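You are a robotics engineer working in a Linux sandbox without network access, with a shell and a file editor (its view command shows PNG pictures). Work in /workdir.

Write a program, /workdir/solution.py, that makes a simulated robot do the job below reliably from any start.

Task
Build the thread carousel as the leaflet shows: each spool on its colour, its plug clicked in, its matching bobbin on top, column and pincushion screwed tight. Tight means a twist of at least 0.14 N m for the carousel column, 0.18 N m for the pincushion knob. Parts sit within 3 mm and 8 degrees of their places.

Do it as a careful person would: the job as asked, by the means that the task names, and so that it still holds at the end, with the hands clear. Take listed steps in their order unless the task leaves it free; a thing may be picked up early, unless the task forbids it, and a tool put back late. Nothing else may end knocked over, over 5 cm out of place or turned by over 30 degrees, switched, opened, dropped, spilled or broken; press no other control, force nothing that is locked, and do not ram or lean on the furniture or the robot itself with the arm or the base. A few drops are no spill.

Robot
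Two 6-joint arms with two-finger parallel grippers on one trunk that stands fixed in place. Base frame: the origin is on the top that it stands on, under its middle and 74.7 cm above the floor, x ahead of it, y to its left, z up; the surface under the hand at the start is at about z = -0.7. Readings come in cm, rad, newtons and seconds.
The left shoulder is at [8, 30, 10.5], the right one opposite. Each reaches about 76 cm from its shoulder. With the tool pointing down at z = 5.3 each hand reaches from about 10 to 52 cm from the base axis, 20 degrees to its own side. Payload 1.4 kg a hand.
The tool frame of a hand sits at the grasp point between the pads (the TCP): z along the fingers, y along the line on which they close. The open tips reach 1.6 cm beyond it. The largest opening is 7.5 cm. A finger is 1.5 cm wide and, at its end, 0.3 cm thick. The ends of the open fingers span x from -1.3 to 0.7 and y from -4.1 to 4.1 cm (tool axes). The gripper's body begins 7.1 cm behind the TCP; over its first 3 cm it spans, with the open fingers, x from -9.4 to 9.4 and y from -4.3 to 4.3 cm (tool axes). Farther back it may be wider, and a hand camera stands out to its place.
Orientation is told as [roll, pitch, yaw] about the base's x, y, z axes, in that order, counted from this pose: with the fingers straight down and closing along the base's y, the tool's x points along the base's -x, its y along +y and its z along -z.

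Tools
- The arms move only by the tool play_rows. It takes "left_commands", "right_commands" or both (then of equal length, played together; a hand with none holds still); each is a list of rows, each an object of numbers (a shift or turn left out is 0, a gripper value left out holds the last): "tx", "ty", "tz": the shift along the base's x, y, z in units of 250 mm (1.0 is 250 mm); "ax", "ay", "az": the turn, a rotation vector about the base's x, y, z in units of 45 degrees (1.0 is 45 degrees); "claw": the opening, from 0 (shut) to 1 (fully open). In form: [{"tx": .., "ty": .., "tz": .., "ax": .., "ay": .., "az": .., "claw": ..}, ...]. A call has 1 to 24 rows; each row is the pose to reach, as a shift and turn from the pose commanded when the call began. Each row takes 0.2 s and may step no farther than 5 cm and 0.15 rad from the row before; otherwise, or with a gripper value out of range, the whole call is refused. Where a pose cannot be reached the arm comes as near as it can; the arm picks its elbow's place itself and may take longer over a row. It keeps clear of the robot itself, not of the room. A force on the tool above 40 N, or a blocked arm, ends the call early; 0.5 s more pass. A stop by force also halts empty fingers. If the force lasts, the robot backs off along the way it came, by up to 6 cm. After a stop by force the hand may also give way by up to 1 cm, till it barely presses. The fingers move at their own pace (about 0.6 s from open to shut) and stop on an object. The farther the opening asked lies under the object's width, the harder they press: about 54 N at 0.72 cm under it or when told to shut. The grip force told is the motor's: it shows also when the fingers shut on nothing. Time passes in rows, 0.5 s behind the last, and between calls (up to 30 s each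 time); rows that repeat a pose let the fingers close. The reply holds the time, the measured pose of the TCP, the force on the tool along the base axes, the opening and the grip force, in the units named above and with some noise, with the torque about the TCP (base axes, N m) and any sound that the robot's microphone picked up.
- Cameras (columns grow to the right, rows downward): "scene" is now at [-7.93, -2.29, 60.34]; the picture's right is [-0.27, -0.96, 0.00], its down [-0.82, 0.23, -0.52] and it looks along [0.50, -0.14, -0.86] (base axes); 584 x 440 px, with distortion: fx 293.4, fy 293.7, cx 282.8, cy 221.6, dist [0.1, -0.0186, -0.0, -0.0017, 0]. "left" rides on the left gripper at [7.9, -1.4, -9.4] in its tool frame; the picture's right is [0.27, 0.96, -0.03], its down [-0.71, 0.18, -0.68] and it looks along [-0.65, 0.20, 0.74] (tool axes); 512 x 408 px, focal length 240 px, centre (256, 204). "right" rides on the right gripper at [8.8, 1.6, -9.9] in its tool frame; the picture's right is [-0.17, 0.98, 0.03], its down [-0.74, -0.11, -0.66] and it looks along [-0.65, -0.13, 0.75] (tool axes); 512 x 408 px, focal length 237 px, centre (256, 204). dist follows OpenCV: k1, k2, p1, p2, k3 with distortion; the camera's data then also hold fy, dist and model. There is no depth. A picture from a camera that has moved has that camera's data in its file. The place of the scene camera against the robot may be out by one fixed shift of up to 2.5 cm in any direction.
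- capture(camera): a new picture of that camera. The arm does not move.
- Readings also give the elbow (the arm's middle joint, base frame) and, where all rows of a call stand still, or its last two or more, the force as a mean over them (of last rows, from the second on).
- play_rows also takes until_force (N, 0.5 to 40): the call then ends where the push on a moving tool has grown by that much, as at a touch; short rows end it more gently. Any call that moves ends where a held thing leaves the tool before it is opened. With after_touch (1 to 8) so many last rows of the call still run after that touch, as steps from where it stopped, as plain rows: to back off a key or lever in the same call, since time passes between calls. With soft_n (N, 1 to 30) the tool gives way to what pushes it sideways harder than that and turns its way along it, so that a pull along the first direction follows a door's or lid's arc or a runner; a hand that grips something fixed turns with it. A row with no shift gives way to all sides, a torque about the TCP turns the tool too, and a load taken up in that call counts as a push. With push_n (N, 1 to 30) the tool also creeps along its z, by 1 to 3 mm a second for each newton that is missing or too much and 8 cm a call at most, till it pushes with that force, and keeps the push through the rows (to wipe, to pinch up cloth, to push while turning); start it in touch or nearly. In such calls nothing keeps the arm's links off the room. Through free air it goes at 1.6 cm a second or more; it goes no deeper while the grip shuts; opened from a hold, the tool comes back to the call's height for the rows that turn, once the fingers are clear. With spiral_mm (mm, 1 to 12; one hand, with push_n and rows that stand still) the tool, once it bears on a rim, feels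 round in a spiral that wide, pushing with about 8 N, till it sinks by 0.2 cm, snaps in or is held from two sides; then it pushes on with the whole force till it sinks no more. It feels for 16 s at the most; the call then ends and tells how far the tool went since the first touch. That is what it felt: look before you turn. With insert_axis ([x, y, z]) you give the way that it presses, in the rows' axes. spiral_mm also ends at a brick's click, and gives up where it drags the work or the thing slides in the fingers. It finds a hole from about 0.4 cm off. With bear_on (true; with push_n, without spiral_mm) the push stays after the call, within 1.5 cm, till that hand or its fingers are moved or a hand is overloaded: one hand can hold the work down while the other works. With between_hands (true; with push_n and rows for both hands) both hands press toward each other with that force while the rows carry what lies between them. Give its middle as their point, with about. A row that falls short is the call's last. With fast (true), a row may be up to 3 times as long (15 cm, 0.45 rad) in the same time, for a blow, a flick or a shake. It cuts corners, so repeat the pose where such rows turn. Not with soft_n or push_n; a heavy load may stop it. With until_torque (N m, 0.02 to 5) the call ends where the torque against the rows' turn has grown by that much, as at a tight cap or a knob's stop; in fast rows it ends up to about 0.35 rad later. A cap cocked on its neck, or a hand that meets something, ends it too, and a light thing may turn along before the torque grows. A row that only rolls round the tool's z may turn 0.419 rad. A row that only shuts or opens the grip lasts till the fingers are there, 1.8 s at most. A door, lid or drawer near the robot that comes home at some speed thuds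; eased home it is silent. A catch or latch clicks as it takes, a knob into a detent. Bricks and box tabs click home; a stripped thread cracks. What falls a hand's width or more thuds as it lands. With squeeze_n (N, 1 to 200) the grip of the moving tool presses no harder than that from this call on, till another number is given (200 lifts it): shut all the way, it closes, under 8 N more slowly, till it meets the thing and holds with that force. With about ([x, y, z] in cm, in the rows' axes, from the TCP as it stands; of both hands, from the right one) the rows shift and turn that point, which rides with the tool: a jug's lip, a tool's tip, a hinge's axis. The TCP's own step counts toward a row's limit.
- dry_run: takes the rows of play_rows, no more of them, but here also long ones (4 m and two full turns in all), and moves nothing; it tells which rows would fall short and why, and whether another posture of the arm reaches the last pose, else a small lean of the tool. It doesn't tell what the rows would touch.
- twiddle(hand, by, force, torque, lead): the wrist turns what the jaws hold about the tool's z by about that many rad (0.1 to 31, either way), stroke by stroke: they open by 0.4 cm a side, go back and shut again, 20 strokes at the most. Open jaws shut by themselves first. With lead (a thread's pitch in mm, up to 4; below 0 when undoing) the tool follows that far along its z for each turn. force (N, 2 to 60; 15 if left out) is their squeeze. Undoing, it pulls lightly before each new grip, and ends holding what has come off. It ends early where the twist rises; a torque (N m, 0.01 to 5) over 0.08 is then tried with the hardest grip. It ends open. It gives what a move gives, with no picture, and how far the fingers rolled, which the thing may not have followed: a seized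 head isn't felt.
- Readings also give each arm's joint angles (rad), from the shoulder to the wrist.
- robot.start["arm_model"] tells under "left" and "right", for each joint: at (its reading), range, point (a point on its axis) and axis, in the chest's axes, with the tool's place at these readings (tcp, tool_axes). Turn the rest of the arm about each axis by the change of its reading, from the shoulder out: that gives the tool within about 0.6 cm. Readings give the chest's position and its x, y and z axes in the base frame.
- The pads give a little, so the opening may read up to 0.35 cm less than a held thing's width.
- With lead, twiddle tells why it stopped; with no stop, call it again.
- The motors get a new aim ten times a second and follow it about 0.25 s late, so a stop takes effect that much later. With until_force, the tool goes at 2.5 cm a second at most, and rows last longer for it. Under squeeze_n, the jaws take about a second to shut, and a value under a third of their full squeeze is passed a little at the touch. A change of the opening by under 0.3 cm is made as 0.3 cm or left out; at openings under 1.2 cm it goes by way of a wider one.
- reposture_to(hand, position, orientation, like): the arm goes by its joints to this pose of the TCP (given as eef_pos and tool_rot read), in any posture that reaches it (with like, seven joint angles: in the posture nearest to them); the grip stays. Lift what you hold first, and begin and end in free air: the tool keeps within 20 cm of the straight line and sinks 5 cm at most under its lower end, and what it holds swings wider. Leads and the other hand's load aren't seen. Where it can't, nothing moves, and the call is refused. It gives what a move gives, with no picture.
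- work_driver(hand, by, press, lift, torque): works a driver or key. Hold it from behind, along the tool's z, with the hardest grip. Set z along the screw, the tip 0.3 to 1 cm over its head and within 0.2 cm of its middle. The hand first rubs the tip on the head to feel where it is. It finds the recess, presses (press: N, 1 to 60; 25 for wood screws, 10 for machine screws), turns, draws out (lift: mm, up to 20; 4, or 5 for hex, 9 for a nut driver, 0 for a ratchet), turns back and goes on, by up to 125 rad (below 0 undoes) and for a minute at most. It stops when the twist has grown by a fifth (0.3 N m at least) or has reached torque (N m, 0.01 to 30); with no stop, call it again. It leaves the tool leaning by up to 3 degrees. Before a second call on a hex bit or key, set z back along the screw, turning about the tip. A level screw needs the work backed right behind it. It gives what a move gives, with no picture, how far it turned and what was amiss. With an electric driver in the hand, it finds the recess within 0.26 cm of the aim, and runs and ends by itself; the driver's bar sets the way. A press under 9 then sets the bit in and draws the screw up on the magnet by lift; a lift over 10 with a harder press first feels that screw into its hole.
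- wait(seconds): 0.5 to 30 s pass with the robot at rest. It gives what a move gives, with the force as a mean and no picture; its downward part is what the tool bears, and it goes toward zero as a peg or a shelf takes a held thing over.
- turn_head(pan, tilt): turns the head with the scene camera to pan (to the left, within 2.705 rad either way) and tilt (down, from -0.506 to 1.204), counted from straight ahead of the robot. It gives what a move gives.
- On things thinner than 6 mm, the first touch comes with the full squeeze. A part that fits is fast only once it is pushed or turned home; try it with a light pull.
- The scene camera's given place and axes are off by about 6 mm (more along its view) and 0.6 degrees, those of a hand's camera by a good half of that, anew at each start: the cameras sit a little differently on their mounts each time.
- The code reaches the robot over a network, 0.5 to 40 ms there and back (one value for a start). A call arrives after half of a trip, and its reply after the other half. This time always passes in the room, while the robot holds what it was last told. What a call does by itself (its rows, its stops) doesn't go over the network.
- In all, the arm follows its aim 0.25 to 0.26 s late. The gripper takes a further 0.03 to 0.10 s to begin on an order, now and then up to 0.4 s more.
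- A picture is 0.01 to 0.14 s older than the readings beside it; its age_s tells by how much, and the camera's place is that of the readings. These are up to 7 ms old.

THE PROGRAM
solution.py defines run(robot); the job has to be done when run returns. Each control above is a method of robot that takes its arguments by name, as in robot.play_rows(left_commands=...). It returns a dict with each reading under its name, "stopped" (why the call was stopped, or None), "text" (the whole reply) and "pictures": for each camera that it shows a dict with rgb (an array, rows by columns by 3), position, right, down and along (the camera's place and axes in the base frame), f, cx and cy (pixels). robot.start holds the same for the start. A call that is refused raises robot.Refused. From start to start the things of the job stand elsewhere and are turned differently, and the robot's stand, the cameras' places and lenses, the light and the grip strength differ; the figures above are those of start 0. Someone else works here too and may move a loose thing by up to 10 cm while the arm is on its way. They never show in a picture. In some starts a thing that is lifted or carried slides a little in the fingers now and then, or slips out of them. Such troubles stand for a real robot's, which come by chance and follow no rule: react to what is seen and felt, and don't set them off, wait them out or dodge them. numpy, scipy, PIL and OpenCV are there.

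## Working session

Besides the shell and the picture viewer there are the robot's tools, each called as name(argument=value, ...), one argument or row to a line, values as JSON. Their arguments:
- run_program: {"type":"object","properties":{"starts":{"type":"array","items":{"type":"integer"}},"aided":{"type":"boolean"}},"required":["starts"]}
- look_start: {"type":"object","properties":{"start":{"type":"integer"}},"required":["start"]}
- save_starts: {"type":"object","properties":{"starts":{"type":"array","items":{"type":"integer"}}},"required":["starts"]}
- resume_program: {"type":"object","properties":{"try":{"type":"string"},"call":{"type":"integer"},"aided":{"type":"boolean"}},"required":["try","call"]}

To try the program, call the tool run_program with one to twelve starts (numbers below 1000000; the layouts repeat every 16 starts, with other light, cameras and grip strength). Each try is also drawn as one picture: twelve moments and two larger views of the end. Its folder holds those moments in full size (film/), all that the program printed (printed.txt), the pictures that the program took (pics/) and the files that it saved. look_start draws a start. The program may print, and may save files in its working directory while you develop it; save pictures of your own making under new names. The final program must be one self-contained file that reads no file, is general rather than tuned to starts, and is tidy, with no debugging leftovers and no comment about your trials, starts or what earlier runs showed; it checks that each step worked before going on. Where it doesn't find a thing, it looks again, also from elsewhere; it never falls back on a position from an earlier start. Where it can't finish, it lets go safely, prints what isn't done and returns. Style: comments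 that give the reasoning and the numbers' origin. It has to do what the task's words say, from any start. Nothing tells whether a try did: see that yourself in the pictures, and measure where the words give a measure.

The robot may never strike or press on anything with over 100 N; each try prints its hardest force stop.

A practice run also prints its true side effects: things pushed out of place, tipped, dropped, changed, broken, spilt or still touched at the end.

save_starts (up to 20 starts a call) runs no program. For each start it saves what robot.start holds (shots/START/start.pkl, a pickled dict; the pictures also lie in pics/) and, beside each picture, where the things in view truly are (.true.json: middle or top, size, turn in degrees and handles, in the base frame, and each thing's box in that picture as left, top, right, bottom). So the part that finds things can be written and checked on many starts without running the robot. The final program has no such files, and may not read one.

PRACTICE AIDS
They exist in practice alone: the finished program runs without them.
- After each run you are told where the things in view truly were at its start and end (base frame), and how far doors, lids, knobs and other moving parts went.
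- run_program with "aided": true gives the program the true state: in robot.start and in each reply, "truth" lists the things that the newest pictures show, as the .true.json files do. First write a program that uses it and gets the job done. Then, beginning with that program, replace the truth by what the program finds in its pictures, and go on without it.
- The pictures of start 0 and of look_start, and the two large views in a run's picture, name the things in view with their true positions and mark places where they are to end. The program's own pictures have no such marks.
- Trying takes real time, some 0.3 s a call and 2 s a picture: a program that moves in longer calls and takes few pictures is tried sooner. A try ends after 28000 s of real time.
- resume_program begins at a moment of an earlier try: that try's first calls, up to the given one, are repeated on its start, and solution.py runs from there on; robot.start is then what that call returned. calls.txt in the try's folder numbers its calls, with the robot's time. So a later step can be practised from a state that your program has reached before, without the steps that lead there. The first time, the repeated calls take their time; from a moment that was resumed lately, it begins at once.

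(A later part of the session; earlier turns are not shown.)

```bash
cd /workdir && cat src/60*
```

```text
# ---------------------------------------------------------------- finding the things

# Ranges of hue (degrees) and saturation against the grey mat, with room for the light's cast.
PAINTS = {'red': (-25, 17, 0.35, 9), 'yellow': (43, 70, 0.45, 9), 'green': (90, 165, 0.2, 9), 'blue': (-165, -105, 0.25, 9),
          'purple': (-85, -30, 0.25, 9), 'wood': (27, 50, 0.2, 0.62), 'brown': (8, 36, 0.18, 0.9)}
CREAM = np.array([2.33, 0.33, -1.67], np.float32)  # lightness plus twice the warmth: a plug has 6 % more red than blue
THREADS = ('red', 'yellow', 'green', 'blue')
# Each kind's shape, and the ways it can rest on the mat, the usual one first: degrees from upright, height of its middle.
KINDS = {'base': (BASE, {0: 0}), 'block': (BLOCK, {90: 1.0}), 'column': (COLUMN, {91: 1.53, 0: 5.125}),
         'dish': (DISH, {0: 0.7}), 'knob': (KNOB, {0: 2.475, 62: 2.2, 90: 2.1}), 'spool': (SPOOL, {0: 2.25, 90: 1.65}),
         'bobbin': (BOBBIN, {0: 0.585, 90: 1.03}), 'plug': (PLUG, {96: 0.85}), 'thimble': (THIMBLE, {0: 1.0, 98: 0.85})}


def painted(colours, paint):
    low, high, least, most = PAINTS[paint]
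    hue, saturation = np.angle(colours, True), np.abs(colours)
    return (hue > low) & (hue < high) & (saturation > least) & (saturation < most)


class Thing:
    def __init__(self, kind, paint=None):
        self.kind, self.paint = kind, paint
        self.shape, self.tilts = KINDS[kind]
        self.drawn = self.shape  # what is matched to pictures: for the base, all that is fitted on it too
        self.pose, self.last = None, None  # where it rests; while it is held or lost, where it rested last
        self.seat = None  # its pose on the base, once it is fitted
        self.setbacks = 0

    def __str__(self):
        return f'{self.paint} {self.kind}' if self.kind in ('spool', 'bobbin') else self.kind

    def leave(self):
        self.pose, self.last = None, self.pose or self.last

    def resting(self, tilt, count):
        """The ways it can rest over the origin at a tilt, in so many directions if that shows."""
        R = turn(tilt * DEG * EY)
        poses = [Pose(self.tilts[tilt] * EZ, R)]
        if self.kind == 'block':  # it may also stand on its narrow side
            poses.append(Pose(BLOCK.half[1] * EZ, R @ turn(90 * DEG * EZ)))
        yaws = np.linspace(0, 2 * np.pi, count if tilt or self.kind == 'base' else 1, endpoint=False)
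        return [pose.turned(yaw * EZ, pose.p) for pose in poses for yaw in yaws]

    def likeness(self, view, pose):
        score = view.scores(self.drawn, pose)[0]
        if self.kind != 'plug':
            return score
        # A plug's edges are faint, but all along it is lighter and warmer than the mat on both sides.
        stations = np.linspace(-1.5, 1.5, 11)
        axis = pose(np.outer(stations, EZ))
        out = np.outer(PLUG.radius_at(stations) + 0.3, unit(np.cross(pose.axis, pose.p - view.pose.p)))
        middle, *sides = (np.log(sample(view.image, view.project(axis + k * out)) + 6) @ CREAM for k in (0, 1, -1))
        return 0.7 * score + 0.45 * np.mean(np.tanh((middle - np.max(sides, 0)) / 0.08) * view.shows(axis))

    def refit(self, views, pose, reaches=(3, 2, 1.5, 1.5)):
        """Slides and turns a resting pose onto the views' edges; gives its score over the views that show it."""
        views = [view for view in views if view.share(self.drawn, pose) > 0.6 * self.shape.least_seen]
        if not views:
            return 0, pose
        pose = fit(views, self.drawn, pose, [1, 1, 0, 0, 0, 0.3], reaches=reaches)
        weights = [(view.share(self.drawn, pose) / view.grain(pose.p)) ** 2 + 1e-9 for view in views]
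        usual = abs(pose.axis[2] - np.cos(next(iter(self.tilts)) * DEG)) < 0.05
        return np.average([self.likeness(view, pose) for view in views], weights=weights) * (1 if usual else 0.85), pose

    def match(self, view, views, pixel, tilts=None):
        """The resting pose near a pixel's ray that fits best, with its score."""
        size = max(self.shape.height, 2 * self.shape.radius)
        results = []
        for tilt in tilts or self.tilts:
            poses = [pose.shifted(view.on_plane(pixel, pose.p[2]) * [1, 1, 0]) for pose in self.resting(tilt, 30)]
            grain = view.grain(poses[0].p)
            step = max(size / 22, 1.2 * grain)
            blur = min(int(0.7 * step / grain), 5)
            for _, pose in view.search(self.drawn, poses, lattice(0.45 * size, step), blur)[:3]:
                score, pose = self.refit([view], pose, (2 + 2 * blur, 2 + blur, 2))
                turns = {'base': (72, 144, 216, 288), 'plug': (180,), 'column': (180,)}.get(self.kind, ())
                results += [(score, pose)] + [self.refit([view], pose.turned(a * DEG * EZ, pose.p)) for a in turns]
        results = [self.refit(views, pose) for _, pose in sorted(results, key=lambda result: -result[0])[:3]]
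        return max(results, key=lambda result: result[0])


class Bench:
    """What lies where on the mat."""

    def __init__(self, rig):
        self.rig = rig
        self.things = [Thing('base', 'wood'), Thing('block', 'brown'), Thing('column', 'wood'), Thing('dish', 'yellow'),
                       Thing('knob', 'purple'), *(Thing(kind, paint) for kind in ('spool', 'bobbin') for paint in THREADS),
                       *(Thing('plug') for _ in THREADS), Thing('thimble')]
        self.base = self.things[0]

    def all(self, kind):
        return [thing for thing in self.things if thing.kind == kind]

    @property
    def fitted(self):
        return [thing for thing in self.things if thing.seat]

    def solids(self, but=()):
        return [solid for thing in self.things if thing.pose and thing not in but for solid in thing.shape.solids(thing.pose)]

    def unknown(self, view):
        """The pixels that look at the mat, and that no known thing accounts for."""
        if view.open_mat is None:
            places = view.on_plane(np.indices(view.sight.shape[::-1]).T.astype(float), 1.5)
            view.open_mat = view.shows(places) & self.rig.on_mat(places) & (norm(places - view.pose.p) < 60)
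            view.colour = view.colours(view.open_mat if view.open_mat.any() else view.sight >= 0)
        mask = view.open_mat.copy()
        for solid in self.solids():
            mask &= ~view.patch(solid.corners(), int(0.2 / view.grain(solid.pose.p)) + 2)
        return mask

    def blobs(self, view, paint):
        """Patches of a paint that nothing accounts for: sharpness of the view there, area (cm2), view and pixel."""
        mask = (self.unknown(view) & painted(view.colour, paint)).astype(np.uint8)
        mask = cv2.morphologyEx(cv2.morphologyEx(mask, cv2.MORPH_OPEN, np.ones((2, 2))), cv2.MORPH_CLOSE, np.ones((7, 7)))
        _, _, stats, middles = cv2.connectedComponentsWithStats(mask)
        grains = [view.grain(view.on_plane(middle, 1)) for middle in middles]
        return [(1 / grain, count * grain ** 2, view, middle)
                for grain, count, middle in zip(grains, stats[:, cv2.CC_STAT_AREA], middles)][1:]

    def spots(self, views):
        """Light or dark spots of about a centimetre that nothing accounts for, as view and pixel.

        Those come first that show in every picture of their place: a glint on the robot is elsewhere in the next one.
        """
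        spots, maps, worth = [], [], []
        for view in views:
            gy, gx = np.gradient(cv2.GaussianBlur(np.log(view.image + 6) @ CREAM, (0, 0), 3))
            (gxy, gxx), gyy = np.gradient(gx), np.gradient(gy, axis=0)
            bend = np.abs(gxx + gyy) / 2 - np.hypot((gxx - gyy) / 2, gxy)  # the lesser curvature: lines have none
            near, unknown = cv2.dilate(bend, np.ones((13, 13))), self.unknown(view)
            peaks = (bend == near) & (bend > 0.001) & unknown & (np.abs(view.colour) < 0.25)
            spots += [(view, pixel) for pixel in np.argwhere(peaks)[:, ::-1].astype(float)]
            worth += list(0.4 * np.log(np.minimum(bend[peaks], 0.006)))
            maps.append(np.where(unknown, np.log(np.clip(near / 0.001, 0.3, 6)), 0))
        if not spots:
            return []
        places = np.array([view.on_plane(pixel, 1) for view, pixel in spots])
        votes = np.array([sample(votes, view.project(places), cv2.INTER_NEAREST) for view, votes in zip(views, maps)])
        worth = worth + votes.sum(0) / ((votes != 0).sum(0) + 1)
        free = np.min([solid.distance(places) for solid in self.rig.furniture()], 0) > 0.5
        return [spots[k] for k in np.argsort(-worth) if free[k]]

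    def find(self, thing, views):
        """Looks for a painted thing in some pictures, among what no other thing accounts for."""
        face = 1.6 * thing.shape.radius * max(thing.shape.height, 1.6 * thing.shape.radius)
        blobs = [blob for view in views for blob in self.blobs(view, thing.paint) if blob[1] > 0.2 * face]
        best = (0.45, None)
        for _, _, view, pixel in sorted(blobs, key=lambda b: -b[0] * min(b[1] / face, 1.5 * face / b[1]))[:4]:
            best = max(best, thing.match(view, views, pixel), key=lambda result: result[0])
            if best[0] > 0.7:
                break
        thing.score, thing.pose = best

    def find_pale(self, things, views):
        """Looks for white plugs or the steel thimble, which have no colour to go by."""
        tried, found, kinds = [], [], {thing.kind: thing for thing in things}
        for view, pixel in self.spots(views):
            place = view.on_plane(pixel, 1)
            if sum(norm(place - other) < 2.5 for other in tried) < 2 and len(tried) < 8 + len(views):
                tried.append(place)
                found += [(*thing.match(view, views, pixel), kind) for kind, thing in kinds.items()]
        self.found = found
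        taken = []
        for score, pose, kind in sorted(found, key=lambda result: -result[0]):
            missing = [thing for thing in things if thing.kind == kind and thing.pose is None]
            if score > 0.44 and missing and all(norm(pose.p - other) > 2 for other in taken):
                missing[0].score, missing[0].pose = score, pose
                taken.append(pose.p)

    def find_all(self, views, things):
        for thing in things:
            if thing.paint:
                self.find(thing, views)
        for thing in self.fitted:
            thing.pose = self.base.pose and self.base.pose @ thing.seat
        if not all(thing.paint for thing in things):
            self.find_pale([thing for thing in things if not thing.paint], views)

    def follow(self, thing, view, turns=(0,)):
        """Corrects a loose thing's pose from a close picture, trying it also turned by the given angles."""
        guesses = [thing.pose.turned(angle * EZ, thing.pose.p) for angle in turns]
        guesses += [pose for _, pose in view.search(thing.shape, guesses, lattice(0.7, 0.07))]
        score, pose = max((thing.refit([view], pose) for pose in guesses), key=lambda result: result[0])
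        score = max(score, view.scores(thing.shape, pose)[0])  # in the hand's shadow, edges tell more than lightness
        note('follow', thing, score, pose.p - thing.pose.p, pose.angle_to(thing.pose) / DEG, view.anchored)
        if score < (0.36 if thing.paint else 0.26):  # the bare mat scores up to 0.2
            thing.leave()
            raise Setback(f'the {thing} is not where it was')
        thing.pose = pose

    def review(self, views, but=()):
        """Looks anew for the loose things that the pictures should show in their places and don't."""
        for thing in self.things:
            if thing.pose and not thing.seat and thing not in (self.base, *but):
                near = [view for view in views if norm(thing.pose.p - view.pose.p) < 40 and view.anchored
                        and view.share(thing.shape, thing.pose) > 0.9]
                if near and max(view.scores(thing.shape, thing.pose, lattice(0.5, 0.1)).max() for view in near) < 0.2:
                    thing.leave()
                    self.find_all(views, [thing])
                    note('REVIEW', thing, thing.pose and thing.pose.p - thing.last.p)
                    thing.pose = thing.pose or thing.last  # else it is likely just hidden

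    def seat(self, thing, seat):
        """Notes a thing's pose on the base, or with None that it isn't on it."""
        thing.seat, thing.pose = seat, seat and self.base.pose @ seat
        self.base.drawn = Assembly([(BASE, Pose())] + [(other.shape, other.seat) for other in self.fitted])

    def follow_carousel(self, view):
        """Corrects the carousel's pose, and the hand's against it, from a close picture."""
        base = self.base
        guess = view.search(base.drawn, [base.pose], lattice(0.8, 0.08))[0][1]
        loose = [1, 1, 0.04, 0.003, 0.003, 0.1] if view.anchored else [1, 1, 0.3, 0.01, 0.01, 0.1]
        seen = fit([view.past_load()], base.drawn, guess, loose, reaches=(5, 3, 2, 1.5, 1.5))
        score = view.past_load().scores(base.drawn, seen)[0]
        note('carousel', score, seen.p - base.pose.p, turn_of(seen.R @ base.pose.R.T) / DEG, view.anchored)
        if score < 0.4:
            for thing in [base] + self.fitted:
                thing.leave()
            raise Setback('the carousel is not where it was')
        if view.anchored:
            base.pose = Pose(seen.p * [1, 1, 0], swing(seen.axis, EZ) @ seen.R)
        view.pose = base.pose @ seen.inv @ view.pose
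        view.arm.is_at(view.pose @ view.arm.camera.inv)
        for thing in self.fitted:
            thing.pose = base.pose @ thing.seat

    def sighted(self, thing, view, play, rise):
        """Where a fitted thing is in a picture, within some play and rise of its seat: score and pose."""
        shape, view = Assembly(self.base.drawn.parts[1:], [(thing.shape, thing.seat)]), view.past_load()
        guess = view.search(shape, [self.base.pose], np.outer(np.arange(-rise, rise + 0.01, 0.05), EZ))[0][1]
        pose = fit([view], shape, guess, [play, play, rise, 0, 0, 0])
        note('sighted', thing, view.scores(shape, pose)[0], pose.p - self.base.pose.p)
        return view.scores(shape, pose)[0], pose @ thing.seat

    def disc_paints(self, views):
        """The colours of the four discs round the spools' pins."""
        votes = np.zeros((4, 4))
        for view, (k, post) in itertools.product(views, enumerate(POSTS[1:])):
            self.unknown(view)
            points = self.base.pose(ring(post, 1.4, 0.3)[0])
            u, v = np.round(view.project(points[view.shows(points)])).astype(int).T
            votes[k] += [np.abs(view.colour[v, u]) @ painted(view.colour[v, u], paint) for paint in THREADS]
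        return [THREADS[k] for k in max(itertools.permutations(range(4)), key=lambda order: votes[range(4), order].sum())]
```

```bash
cd /workdir && cat src/70* src/80*
```

```text
# ---------------------------------------------------------------- choosing grips

# Where the pads pinch each kind (cm over its foot), how far back from the fingertips, and the opening to come with.
PINCH = {'column': (6.6, 0.8, 4.8), 'spool': (3.3, 0.8, 5.0), 'plug': (1.9, 0.45, 3.2), 'bobbin': (0.65, 0.4, 3.6),
         'thimble': (1.15, 0.55, 3.4), 'dish': (0.85, 0.5, 7.4), 'knob': (2.5, 0.7, 5.9)}
LEANS = [*range(-140, 141, 10), -65, -55]


def upright(pose):
    return abs(pose.axis[2]) > 0.9


def square(pose, across):
    """A round thing's pose, spun about its own axis until its y points as near a direction as it can."""
    x = unit(np.cross(across, pose.axis))
    return Pose(pose.p, np.array([x, np.cross(pose.axis, x), pose.axis]).T)


def grip_of(thing, lean, skew=0, height=None):
    """A thing's pose in tool axes when the fingers close across its axis and lean against that axis.

    At lean 0 the hand comes from the thing's top; below 0 its camera's side sinks toward the thing's foot.
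    A skew turns the hand over a lying thing: at 90 degrees it takes it by its two ends.
    """
    usual, back, _ = PINCH[thing.kind]
    aside = 0.15 + np.clip(lean / 80, -0.35, 0.35) * (thing.shape.height < 1.5)  # flat things go in the tips' low corner
    axes = turn(skew * DEG * EX) @ turn(lean * DEG * EY) @ DOWN
    return (Pose(thing.shape.at(height or usual), axes) @ Pose((aside, 0, back - TIP))).inv


def opening(thing, grip):
    return PINCH[thing.kind][2] + round((thing.shape.height - 2 * thing.shape.radius) * grip.axis[1] ** 2, 1)


class Grasp:
    """One arm's way to hold a thing at some place; across is the direction of the thing's y there."""

    def __init__(self, arm, thing, grip, across, cost):
        self.arm, self.thing, self.grip, self.across, self.cost = arm, thing, grip, across, cost

    def hand(self, pose):
        return square(pose, self.across) @ self.grip.inv


def hand_costs(arm, hands, gap, lift, spot, solids):
    """How awkward each pose of a hand is that works at a spot and comes straight down by lift; inf if it won't do."""
    low, high = arm.postures(hands), arm.postures([hand.shifted(lift * EZ) for hand in hands])
    margin, rise = np.minimum(arm.margin(low), arm.margin(high)), np.array([hand.axis[2] for hand in hands])
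    able = np.nonzero((margin > 0.06) & (norm(low - high) < 1.5) & (rise < -0.2))[0]
    costs = np.full(len(hands), np.inf)
    if len(able):
        under = [solid for solid in solids if solid.distance(np.r_[spot[:2], solid.pose.p[2]]) < 0]
        around = [solid for solid in solids if solid not in under] + arm.other.limbs(arm.other.rest)
        free = np.minimum(arm.clearance(low[able], around, gap), arm.clearance(high[able], around, gap))
        balls = arm.shape(gap).balls
        points = np.array([hands[k](balls[:, :3]) for k in able])
        over = np.min([solid.distance(points) for solid in under], 0) - balls[:, 3]
        free = np.minimum(free, over[:, balls[:, 2] < -3].min(1) - 0.2)  # the tips are meant to come near what is under
        cost = (0.6 / np.clip(free, 0.1, 3) + 0.1 / np.minimum(margin[able], 0.5) + 0.1 * low[able, 5] ** 2
                + 0.7 * (1 + rise[able]) + 0.03 * max(norm(spot - arm.foot) - 42, 0))
        costs[able] = np.where((free > 0.2) & (over.min(1) > 0.04), cost, np.inf)
    return costs


def grasps(arm, thing, pose, grips, lift, solids):
    """For each of the grips that will do, the best grasp of a thing at a pose."""
    if upright(pose):
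        directions = heading(np.arange(24) * 15 * DEG)
        grips = [grip for grip in grips if grip.axis[2] < -0.2 and abs(grip.axis[1]) < 0.2]
    else:
        directions = np.outer([1, -1], unit(np.cross(EZ, pose.axis)))
    frames, found = [square(pose, across) for across in directions], {}
    for gap, group in itertools.groupby(grips, lambda grip: opening(thing, grip)):
        group = list(group)
        hands = [frame @ back for back in (grip.inv for grip in group) for frame in frames]
        costs = hand_costs(arm, hands, gap, lift, pose.p, solids).reshape(len(group), -1)
        costs += arm.rig.chance.uniform(0, max(thing.setbacks - 1, 0), costs.shape)  # don't keep failing in the same way
        found.update({grip: Grasp(arm, thing, grip, directions[row.argmin()], row.min())
                      for grip, row in zip(group, costs) if row.min() < np.inf})
    return found


def best_pair(picks, places):
    """Cost, pick and place of the best way to carry in one grip, from each arm's grasps at both ends."""
    pairs = [(pick[grip].cost + place[grip].cost, pick[grip], place[grip])
             for pick, place in zip(picks, places) for grip in pick if grip in place]
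    return min(pairs, key=lambda pair: pair[0], default=(np.inf, None, None))


def stopovers(rig, thing, takers, solids):
    """Resting poses on free parts of the mat, within easy reach of the arms that are to take the thing from there."""
    start, spots = thing.pose or thing.last, rig.stand(lattice(60, 3) + 12 * EX) * [1, 1, 0]
    spots = spots[rig.on_mat(spots) & (rig.stand.inv(spots)[:, 0] > 11) & (np.abs(rig.stand.inv(spots)[:, 1]) < 42)]
    size = max(thing.shape.radius, thing.shape.height / 2 * (not upright(start)))
    room = np.min([solid.distance(spots + 0.5 * EZ) for solid in solids[1:]], 0) - size
    poses = []
    for arm in takers:
        far = np.maximum(norm(spots - arm.other.foot) - 42, 0) * (norm(start.p - arm.foot) > 50)
        worth = np.minimum(room, 7) - 0.2 * np.abs(norm(spots - arm.foot) - 29) - 0.3 * far - 0.05 * norm(spots - start.p)
        worth[room < 2.5] = -np.inf
        for _ in range(7):
            spot = spots[worth.argmax()]
            if worth.max() > -np.inf:
                worth[norm(spots - spot) < 7] = -np.inf
                pose = Pose(spot + start.p[2] * EZ, start.R)
                poses += [pose.turned(yaw * DEG * EZ, spot) for yaw in range(0, 1 if upright(pose) else 360, 20)]
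    return poses


def next_carry(rig, thing, goal, lift):
    """The next carry on a thing's way to a goal: the pick, the place, and the stopover (None if it goes straight).

    A stopover on the mat hands it to the other arm, or turns it so that one grip can then stand it up.
    """
    solids = rig.obstacles([thing])
    skews = (0, 30, -30, 90) if thing.kind == 'plug' else (0,)
    grips = [grip_of(thing, lean, skew) for skew in skews for lean in LEANS if upright(thing.pose) or abs(lean) >= 20]

    def at(pose, choices=(grips, grips), lift=4):
        return [grasps(arm, thing, pose, choice, lift, solids) for arm, choice in zip(rig.arms, choices)]

    picks, places = at(thing.pose), at(goal, lift=lift)
    for grasp in (grasp for pick in picks for grasp in pick.values()):
        grasp.cost += 1.5 * (abs(grasp.grip.axis[1]) > 0.2)  # a skewed grip is for where no square one is good
    best = (*best_pair(picks, places), None)
    if best[0] > (2.6 if upright(thing.pose) else 3.4) and any(picks):  # else two carries can't be the easier way
        for pose in stopovers(rig, thing, [arm for arm, place in zip(rig.arms, places) if place], solids):
            onward = min(best_pair(at(pose, places), places)[0], 20)  # with no way on, a second stopover may help
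            if onward + 1.2 < best[0]:
                cost, pick, place = best_pair(picks, at(pose, picks))
                best = min(best, (0.7 * cost + onward + 0.5, pick, place, pose), key=lambda way: way[0])
    note('plan', thing, best[0], *(best[1] and (best[1].arm.side, best[1].cost, best[2].cost, np.arctan2(best[1].grip.axis[0], -best[1].grip.axis[2]) / DEG, best[1].grip.axis[1]) or ()), best[3] and best[3].p)
    if best[1] is None:
        raise NoWay(f'neither hand can carry the {thing}')
    return best[1:]


# ---------------------------------------------------------------- seeking, taking and putting down

def look_over(rig, spot, distance, avoid=None):
    """A picture of a spot from above, by the nearer hand that can take one."""
    for arm in sorted(rig.arms, key=lambda arm: norm(arm.foot - spot)):
        arm.other.park()
        view = arm.look_at(spot, distance, avoid)
        if view:
            return view
    raise NoWay('neither camera can look there')


def seek(rig, thing):
    """Looks for a missing thing: from two sides where it was last, then all over the mat."""
    views = []
    while thing.last and not thing.pose and len(views) < 2:
        avoid = unit(thing.last.p - views[0].pose.p) if views else None
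        views.append(look_over(rig, thing.last.p, 36 if thing.kind == 'base' else 29, avoid))
        rig.bench.find_all(views, [thing])
    if not thing.pose:
        views += rig.survey(rig.chance.uniform(-0.3, 0.3))
        rig.bench.review(views)
        rig.bench.find_all(views, [thing])
    note('SEEK', thing, len(views), thing.pose and (thing.score, thing.pose.p, thing.pose.axis), thing.last and thing.last.p)
    if not thing.pose:
        raise Setback(f'the {thing} is not to be found')


def hover(arm, pose, heights, gap=None):
    """Travels to above a pose, at the first of the heights that the arm reaches. The other arm makes way first."""
    postures = arm.postures([pose.shifted(height * EZ) for height in heights])
    able = arm.margin(postures) > 0.03
    if not able.any():
        raise NoWay(f'the {arm.side} arm does not reach there')
    arm.other.park()
    arm.travel(postures[able.argmax()], gap)


def pick(grasp):
    arm, thing, bench = grasp.arm, grasp.thing, grasp.arm.rig.bench
    gap = opening(thing, grasp.grip)
    hover(arm, grasp.hand(thing.pose), (6, 4), gap)
    for lift in (2.2, 0):
        view = arm.look()
        bench.follow(thing, view)
        arm.settle(grasp.hand(thing.pose).shifted(lift * EZ))
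    note('at grasp', (arm.pose.inv @ thing.pose).p - grasp.grip.p)
    arm.fingers(0, 200)
    note('gap', arm.gap, arm.value('gripper_force'))
    thing.leave()
    if arm.gap < 0.4 * gap:  # each kind fills half its opening or more
        arm.fingers(gap)
        raise Setback(f'the fingers missed the {thing}')
    # The pads centre it and square it; along them it stays as it was.
    grip = arm.pose.inv @ thing.last
    axis = unit(grip.axis * [1, 0, 1] + grasp.grip.axis * EY)
    arm.held, arm.grip = thing, square(Pose((grip.p[0], grasp.grip.p[1], grip.p[2]), swing(EZ, axis)), grasp.grip.R[:, 1])
    arm.glide(arm.pose.shifted(3 * EZ))


def see_grip(arm, view):
    """Measures how the thing lies in the fingers. One picture can't tell how far off it is, so that is kept."""
    hand, shape = view.pose @ arm.camera.inv, arm.held.shape
    was, axes = hand @ arm.grip, hand.R @ swing(EZ, unit((arm.grip.p - arm.camera.p) * [1, 0, 1]))
    slid = view.search(shape, [was.turned(angle * DEG * axes[:, 1], hand(0.9 * EZ)) for angle in range(-24, 25, 6)],
                       np.outer(np.arange(-1.2, 1.21, 0.06), axes[:, 0]))[0][1]
    kept, slid = (fit([view], shape, pose, [0.08, 0.05, 0, 0.05, 0.1, 0.05], axes=axes, reaches=(4, 3, 2, 1.5, 1.5))
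                  for pose in (was, slid))
    pose = slid if view.scores(shape, slid)[0] > view.scores(shape, kept)[0] + 0.08 else kept
    note('SLID' if pose is slid or norm(pose.p - was.p) > .12 else 'grip', arm.held, view.scores(shape, kept)[0], view.scores(shape, slid)[0], (pose.p - was.p) @ hand.R, turn_of(swing(was.axis, pose.axis)) @ hand.R / DEG, arm.gap)
    arm.grip = square(hand.inv @ pose, arm.grip.R[:, 1])


def let_go(arm, lift):
    gap, arm.held = opening(arm.held, arm.grip), None
    arm.fingers(gap)
    arm.glide(arm.pose.shifted(lift * EZ), 0.8)


def put_down(grasp, pose):
    arm, thing = grasp.arm, grasp.thing
    hover(arm, grasp.hand(pose), (3,))
    see_grip(arm, arm.look())
    hand = square(pose, grasp.across) @ arm.grip.inv
    arm.settle(hand.shifted(0.3 * EZ))
    arm.sink(hand.shifted(-0.2 * EZ))
    thing.pose = pose
    let_go(arm, 3.5)


def set_aside(arm):
    """Puts what a hand holds back on the mat, lying as it lay."""
    thing, solids = arm.held, arm.rig.obstacles()
    ways = [(grasp, pose) for pose in stopovers(arm.rig, thing, [arm], solids)
            for grasp in grasps(arm, thing, pose, [arm.grip], 3, solids).values()]
    if not ways:
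        raise NoWay(f'there is no place to put the {thing} down')
    put_down(*min(ways, key=lambda way: way[0].cost))


def recover(rig):
    """After a setback: draws the hands up out of the work and empties them."""
    for arm in rig.arms:
        if not arm.held and arm.value('gripper_force') > 3:
            arm.fingers(arm.gap + 1.6)
        if arm.clearance(arm.posture[None], rig.obstacles(), load=arm.load())[0] < 2:
            arm.glide(arm.pose.shifted(3.5 * EZ), 0.8)
    if not rig.bench.base.pose:
        seek(rig, rig.bench.base)
    for arm in rig.arms:
        if arm.held:
            set_aside(arm)
```

```bash
cd /workdir && cat src/90*
```

```text
# ---------------------------------------------------------------- building

# For each kind, its height over the seat (cm) where it meets its post, where it is surely past the post's chamfer, and
# where only the thread or the click is left.
DEPTHS = {'column': (1.15, 0.8, 0.5), 'spool': (2.4, 1.95, 0), 'plug': (1.44, 1.0, 0.45), 'bobbin': (1.3, 0.85, 0),
          'thimble': (1.6, 1.1, 0), 'dish': (1.45, 1.0, 0), 'knob': (1.05, 0.9, 0.7)}
PITCH = 0.125  # both studs are M8


class Slot:
    """A part's place on the carousel, on top of another part or at a point of the base's deck."""

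    def __init__(self, kind, paint=None, at=None, under=None, over=0.0):
        self.kind, self.paint, self.under = kind, paint, under
        self.foot = at if under is None else under.foot + over * EZ
        self.seat = Pose(self.foot + KINDS[kind][0].height / 2 * EZ)
        self.depth, self.entered, self.short = DEPTHS[kind]
        self.thing, self.done = None, False

    def __str__(self):
        return f'{self.paint} {self.kind}' if self.paint else self.kind

    @property
    def spool(self):
        """The spool that this place rides on, if any: it has a millimetre of play on its pin."""
        return self.under and (self.under.thing if self.under.kind == 'spool' else self.under.spool)

    @property
    def height(self):
        """How far its thing is over the seat."""
        return self.thing.seat.p[2] - self.seat.p[2]

    def takes(self, thing):
        return thing.kind == self.kind and not thing.seat and (self.kind not in ('spool', 'bobbin') or thing.paint == self.paint)


def leaflet_steps(paints):
    """The slots in the leaflet's order, given the colours of the base's discs."""
    column = Slot('column', at=DECK * EZ)
    spools = [Slot('spool', paint, at=post) for paint, post in zip(paints, POSTS[1:])]
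    plugs = [Slot('plug', spool.paint, under=spool, over=4.5 - 1.44) for spool in spools]
    bobbins = [Slot('bobbin', plug.paint, under=plug, over=2.4) for plug in plugs]
    dish = Slot('dish', under=column, over=8.8)
    return [column, *spools, *plugs, *bobbins, Slot('thimble', at=POSTS[0]), dish, Slot('knob', under=dish, over=0.4)]


def see_carousel(arm):
    view = arm.look()
    arm.rig.bench.follow_carousel(view)
    return view


def measure(slot, view):
    """Checks that a slot's thing is on its post, if need be from a second side, and notes how high it sits."""
    rig, thing = view.arm.rig, slot.thing
    score, pose = rig.bench.sighted(thing, view, 0.05, 0.8)
    if score < 0.3:  # an empty post scores about 0.1
        view = look_over(rig, thing.pose.p, 24, unit(thing.pose.p - view.pose.p))
        rig.bench.follow_carousel(view)
        score, pose = rig.bench.sighted(thing, view, 0.05, 0.8)
    note('height', slot, score, pose.p[2] - slot.seat.p[2])
    if score < 0.3:
        thing.leave()
        rig.bench.seat(thing, None)
        slot.thing, slot.done = None, False
        raise Setback(f'the {thing} is not on its post')
    rig.bench.seat(thing, slot.seat.shifted(max(pose.p[2] - slot.seat.p[2], 0) * EZ))
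    return slot.height


def fit_on(grasp, slot):
    """Lowers the held thing onto its post as far as it goes in this grip, and lets go."""
    arm, thing, bench = grasp.arm, grasp.thing, grasp.arm.rig.bench
    foot, clear = thing.shape.at(0), slot.depth + 0.4
    seat = square(bench.base.pose @ slot.seat, grasp.across)

    def hand(height):
        return seat.shifted(height * EZ) @ arm.grip.inv

    def offset():
        return (arm.pose @ arm.grip)(foot) - seat(foot)

    def lower(height):
        """Whether it goes down to a height. A plug's stem is a tight fit that takes some 6 N."""
        for stir in (0, 0.25):  # where it stands on the post's chamfer, a small circle lets it drop
            arm.sink(hand(height - 0.45 * (thing.kind != 'plug')), stir=stir)
            if thing.kind == 'plug':
                arm.push(arm.postures([hand(height - 0.2)])[0], 8)
            note('lower', stir, offset(), height, arm.value('ft_force'))
            if offset()[2] < height:
                return True
        return False

    hover(arm, hand(clear), (2.5, 1.6, 0.8))
    # Thing and post are lined up in one picture. Its error lies along the line of sight, so that is where to try next.
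    for dodge in (0, 0.2, -0.2, 0.4, -0.4):
        for tries_left in (3, 2, 1, 0):
            view = see_carousel(arm)
            see_grip(arm, view)
            seat = square(bench.base.pose @ slot.seat, grasp.across)
            if slot.spool:
                seat.p[:2] = bench.sighted(slot.spool, view, 0.1, 0)[1].p[:2]
            seat.p += dodge * unit((seat.p - view.pose.p) * [1, 1, 0])
            note('align', dodge, offset() - clear * EZ, (arm.pose @ arm.grip).axis, err(arm))
            if not tries_left or norm(offset()[:2]) < 0.1 and abs(offset()[2] - clear) < 0.3:
                break
            arm.settle(hand(clear))
        if lower(slot.entered):
            break
        arm.settle(hand(clear))
    else:
        raise Setback(f'the {thing} does not go onto its post')
    if slot.entered > slot.short + 0.25 and not lower(slot.short + 0.25) and not slot.short:
        raise Setback(f'the {thing} sticks on its post')
    if thing.kind == 'plug':
        arm.push(arm.posture, 0)
    bench.seat(thing, slot.seat.shifted(slot.short * EZ))
    slot.thing = thing
    let_go(arm, 3)


def press(rig, slot):
    """Holds a plug by its pin and pushes on its collar until it clicks."""
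    plug, solids, gap = slot.thing, rig.obstacles([slot.thing]), 2.2
    hands = [square(plug.pose, across) @ grip_of(plug, lean, height=3.05).inv
             for lean in (0, -10, -20, -30) for across in heading(np.arange(24) * 15 * DEG)]
    options = []
    for arm in rig.arms:
        # The wrist's motors are weak, so the push has to pass close by their axes.
        levers = [norm(arm.chain.jacobian(q, arm.chain.tool(q)[0])[3:, 2]) for q in arm.postures(hands)]
        costs = hand_costs(arm, hands, gap, 2.5, plug.pose.p, solids) + 0.15 * np.array(levers)
        options.append((costs.min(), arm, plug.pose.inv @ hands[costs.argmin()]))
    cost, arm, hold = min(options, key=lambda option: option[0])
    note('press', cost, arm.side)
    if cost == np.inf:
        raise NoWay(f'neither hand can press the {slot}')
    hover(arm, plug.pose @ hold, (3.5, 2.5), gap)
    measure(slot, see_carousel(arm))
    arm.settle(plug.pose @ hold)
    arm.fingers(0, 200)
    start = arm.aimed
    for force in (12, 17, 22, 27, 31):  # push fits take up to 25 N, and friction eats a few
        arm.push(start, force)
        note('push', force, arm.gap, arm.value('ft_force'), arm.pose.p - (plug.pose @ hold).p, rig.sounds)
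        if rig.clicked:
            break
    arm.push(start, 0)
    arm.fingers(gap)
    arm.glide(arm.pose.shifted(2.5 * EZ))
    if measure(slot, see_carousel(arm)) > (0.25 if rig.clicked else 0.1):
        raise Setback(f'the {slot} has not clicked in')


def stroke_for(rig, thing):
    """The arm, grip and clockwise run of finger directions that turn a thing on the middle stud farthest at one go."""
    best, solids, yaws = (0, None), rig.obstacles([thing]), np.arange(72, 0, -1) * 5 * DEG
    for arm, lean in itertools.product(rig.arms, (0, -10, -20, -30, -40, -50)):
        grip = grip_of(thing, lean, height=8.45 if thing.kind == 'column' else None)
        hands = [square(thing.pose, across) @ grip.inv for across in heading(yaws)]
        costs = hand_costs(arm, hands, PINCH[thing.kind][2], 0.3, thing.pose.p, solids)
        first = costs.argmax()
        good = np.r_[np.roll(costs < 2.2, -first), False]
        ends = np.nonzero(~good)[0]
        k = np.diff(ends).argmax()
        run = yaws[first] - np.arange(ends[k] + 1, ends[k + 1]) * 5 * DEG
        worth = min(len(run), 36) + 0.3 * lean - 0.1 * norm(thing.pose.p - arm.foot)
        if len(run) > 10 and (best[1] is None or worth > best[0]):
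            entry = square(thing.pose, heading(run.mean())).shifted(4 * EZ) @ grip.inv
            if arm.margin(arm.postures([entry]))[0] > 0.04:
                best = (worth, (arm, grip, run))
    if best[1] is None:
        raise NoWay(f'neither hand can turn the {thing}')
    return best[1]


def screw(rig, slot):
    """Turns the column or the knob down its stud, stroke by stroke, and tightens it."""
    thing, gap = slot.thing, PINCH[slot.kind][2]
    arm, grip, yaws = stroke_for(rig, thing)
    first, middle, last = yaws[0], yaws.mean(), yaws[-1]
    note('stroke', arm.side, grip.axis, np.ptp(yaws) / DEG)

    def hand(yaw):
        return square(thing.pose, heading(yaw)) @ grip.inv

    def yaw():
        return middle + wrap(np.arctan2(arm.pose.R[1, 1], arm.pose.R[0, 1]) - middle)

    def arc(start, end, step):
        return [hand(angle) for angle in np.linspace(start, end, int(abs(end - start) / step) + 2)]

    def tighten():
        """Whether steps of 2 degrees with the hardest grip bring the twist up to twice what is asked."""
        start, twists = yaw(), []
        arm.fingers(0, 200)
        for step in range(1, 8):
            arm.follow([arm.pose, hand(start - 0.03 * step)])
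            twists.append(arm.twist())
            note('tighten', twists[-1], arm.value('moment'), ((arm.aimed - arm.posture) * 1000).round())
            if twists[-1] > 0.36 and step > 2:
                return True
        return np.mean(twists[-3:]) > 0.27  # the base turned along; that still is half as much again as is asked

    hover(arm, hand(middle), (4,), gap)
    measure(slot, see_carousel(arm))
    arm.settle(hand(middle))
    for stroke in range(int(2 * np.pi * (slot.height + 0.3) / PITCH / (first - last)) + 3):
        arm.follow(arc(yaw(), first, 0.3), fast=True)
        if stroke % 3 == 0:
            measure(slot, see_carousel(arm))
        arm.settle(hand(first))
        arm.fingers(0, 36 / thing.shape.radius)  # with a friction of 0.45, the pads then slip at about 0.3 N m
        with contextlib.suppress(Setback):  # the stop at the seat
            arm.follow(arc(first, last, 0.13), until_torque=0.25)
        note('turned', (first - yaw()) / DEG, arm.gap, arm.value('gripper_force'), arm.twist())
        rig.bench.seat(thing, slot.seat.shifted(max(slot.height - PITCH * (first - yaw()) / 2 / np.pi, 0) * EZ))
        tight = (yaw() > last + 0.035 or slot.height == 0) and tighten()
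        arm.fingers(gap)
        if tight:
            break
    arm.follow(arc(yaw(), middle, 0.3), fast=True)
    arm.glide(hand(middle).shifted(4 * EZ), 0.8)
    if measure(slot, see_carousel(arm)) > 0.2 or not tight:
        raise Setback(f'the {thing} is not screwed home')


def fill(rig, slot):
    """Brings a part to its slot and fastens it there."""
    bench = rig.bench
    thing = slot.thing or min(filter(slot.takes, bench.things), key=lambda thing: (thing.setbacks, not thing.pose))
    try:
        for _ in range(4):
            if slot.thing:
                break
            if not thing.pose:
                seek(rig, thing)
            if thing.kind == 'plug':  # its two ends are told apart only from close above
                bench.follow(thing, look_over(rig, thing.pose.p, 19), np.radians([0, 180, 20, -20, 40, -40]))
            goal = (bench.base.pose @ slot.seat).shifted(slot.short * EZ)
            take, place, stopover = next_carry(rig, thing, goal, slot.depth + 1.3 - slot.short)
            pick(take)
            if stopover:
                put_down(place, stopover)
            else:
                rig.sounds.clear()
                fit_on(place, slot)
        if not slot.thing:
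            raise Setback(f'the {thing} gets no nearer to its place')
        if slot.kind == 'plug':
            press(rig, slot)
        elif slot.short:
            screw(rig, slot)
        elif measure(slot, see_carousel(min(rig.arms, key=lambda arm: norm(arm.pose.p - thing.pose.p)))) > 0.25:
            raise Setback(f'the {thing} sits too high')
    except Setback:
        thing.setbacks += 1
        raise
    bench.seat(thing, slot.seat)
    slot.done = True


def persist(rig, action, *arguments):
    """Tries a step up to eight times, with the hands drawn back and emptied after each setback."""
    for attempt in range(8):
        try:
            if attempt:
                recover(rig)
            return action(rig, *arguments)
        except Setback as setback:
            print(f'Setback: {setback}.')
            note('SETBACK', setback)
    raise Setback('giving up')


def run(robot):
    rig, slots = Rig(robot), leaflet_steps(THREADS)
    try:
        views = rig.set_up()
        rig.bench.find_all(views, rig.bench.things)
        for thing in rig.bench.things:
            if not thing.pose:  # what isn't known can't be kept clear of
                with contextlib.suppress(Setback):
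                    seek(rig, thing)
        if not rig.bench.base.pose:
            raise Setback('the base is not to be found')
        slots = leaflet_steps(rig.bench.disc_paints(views))
        for slot in slots:
            checkpoint(rig, slot, slots)
            persist(rig, fill, slot)
    except Setback as setback:
        print(f'Stopped: {setback}.')
        with contextlib.suppress(Setback):
            recover(rig)
    for arm in rig.arms:
        with contextlib.suppress(Setback):
            arm.park()
    undone = [str(slot) for slot in slots if not slot.done]
    print(f'Not done: {", ".join(undone)}.' if undone else 'The carousel is built.')
```

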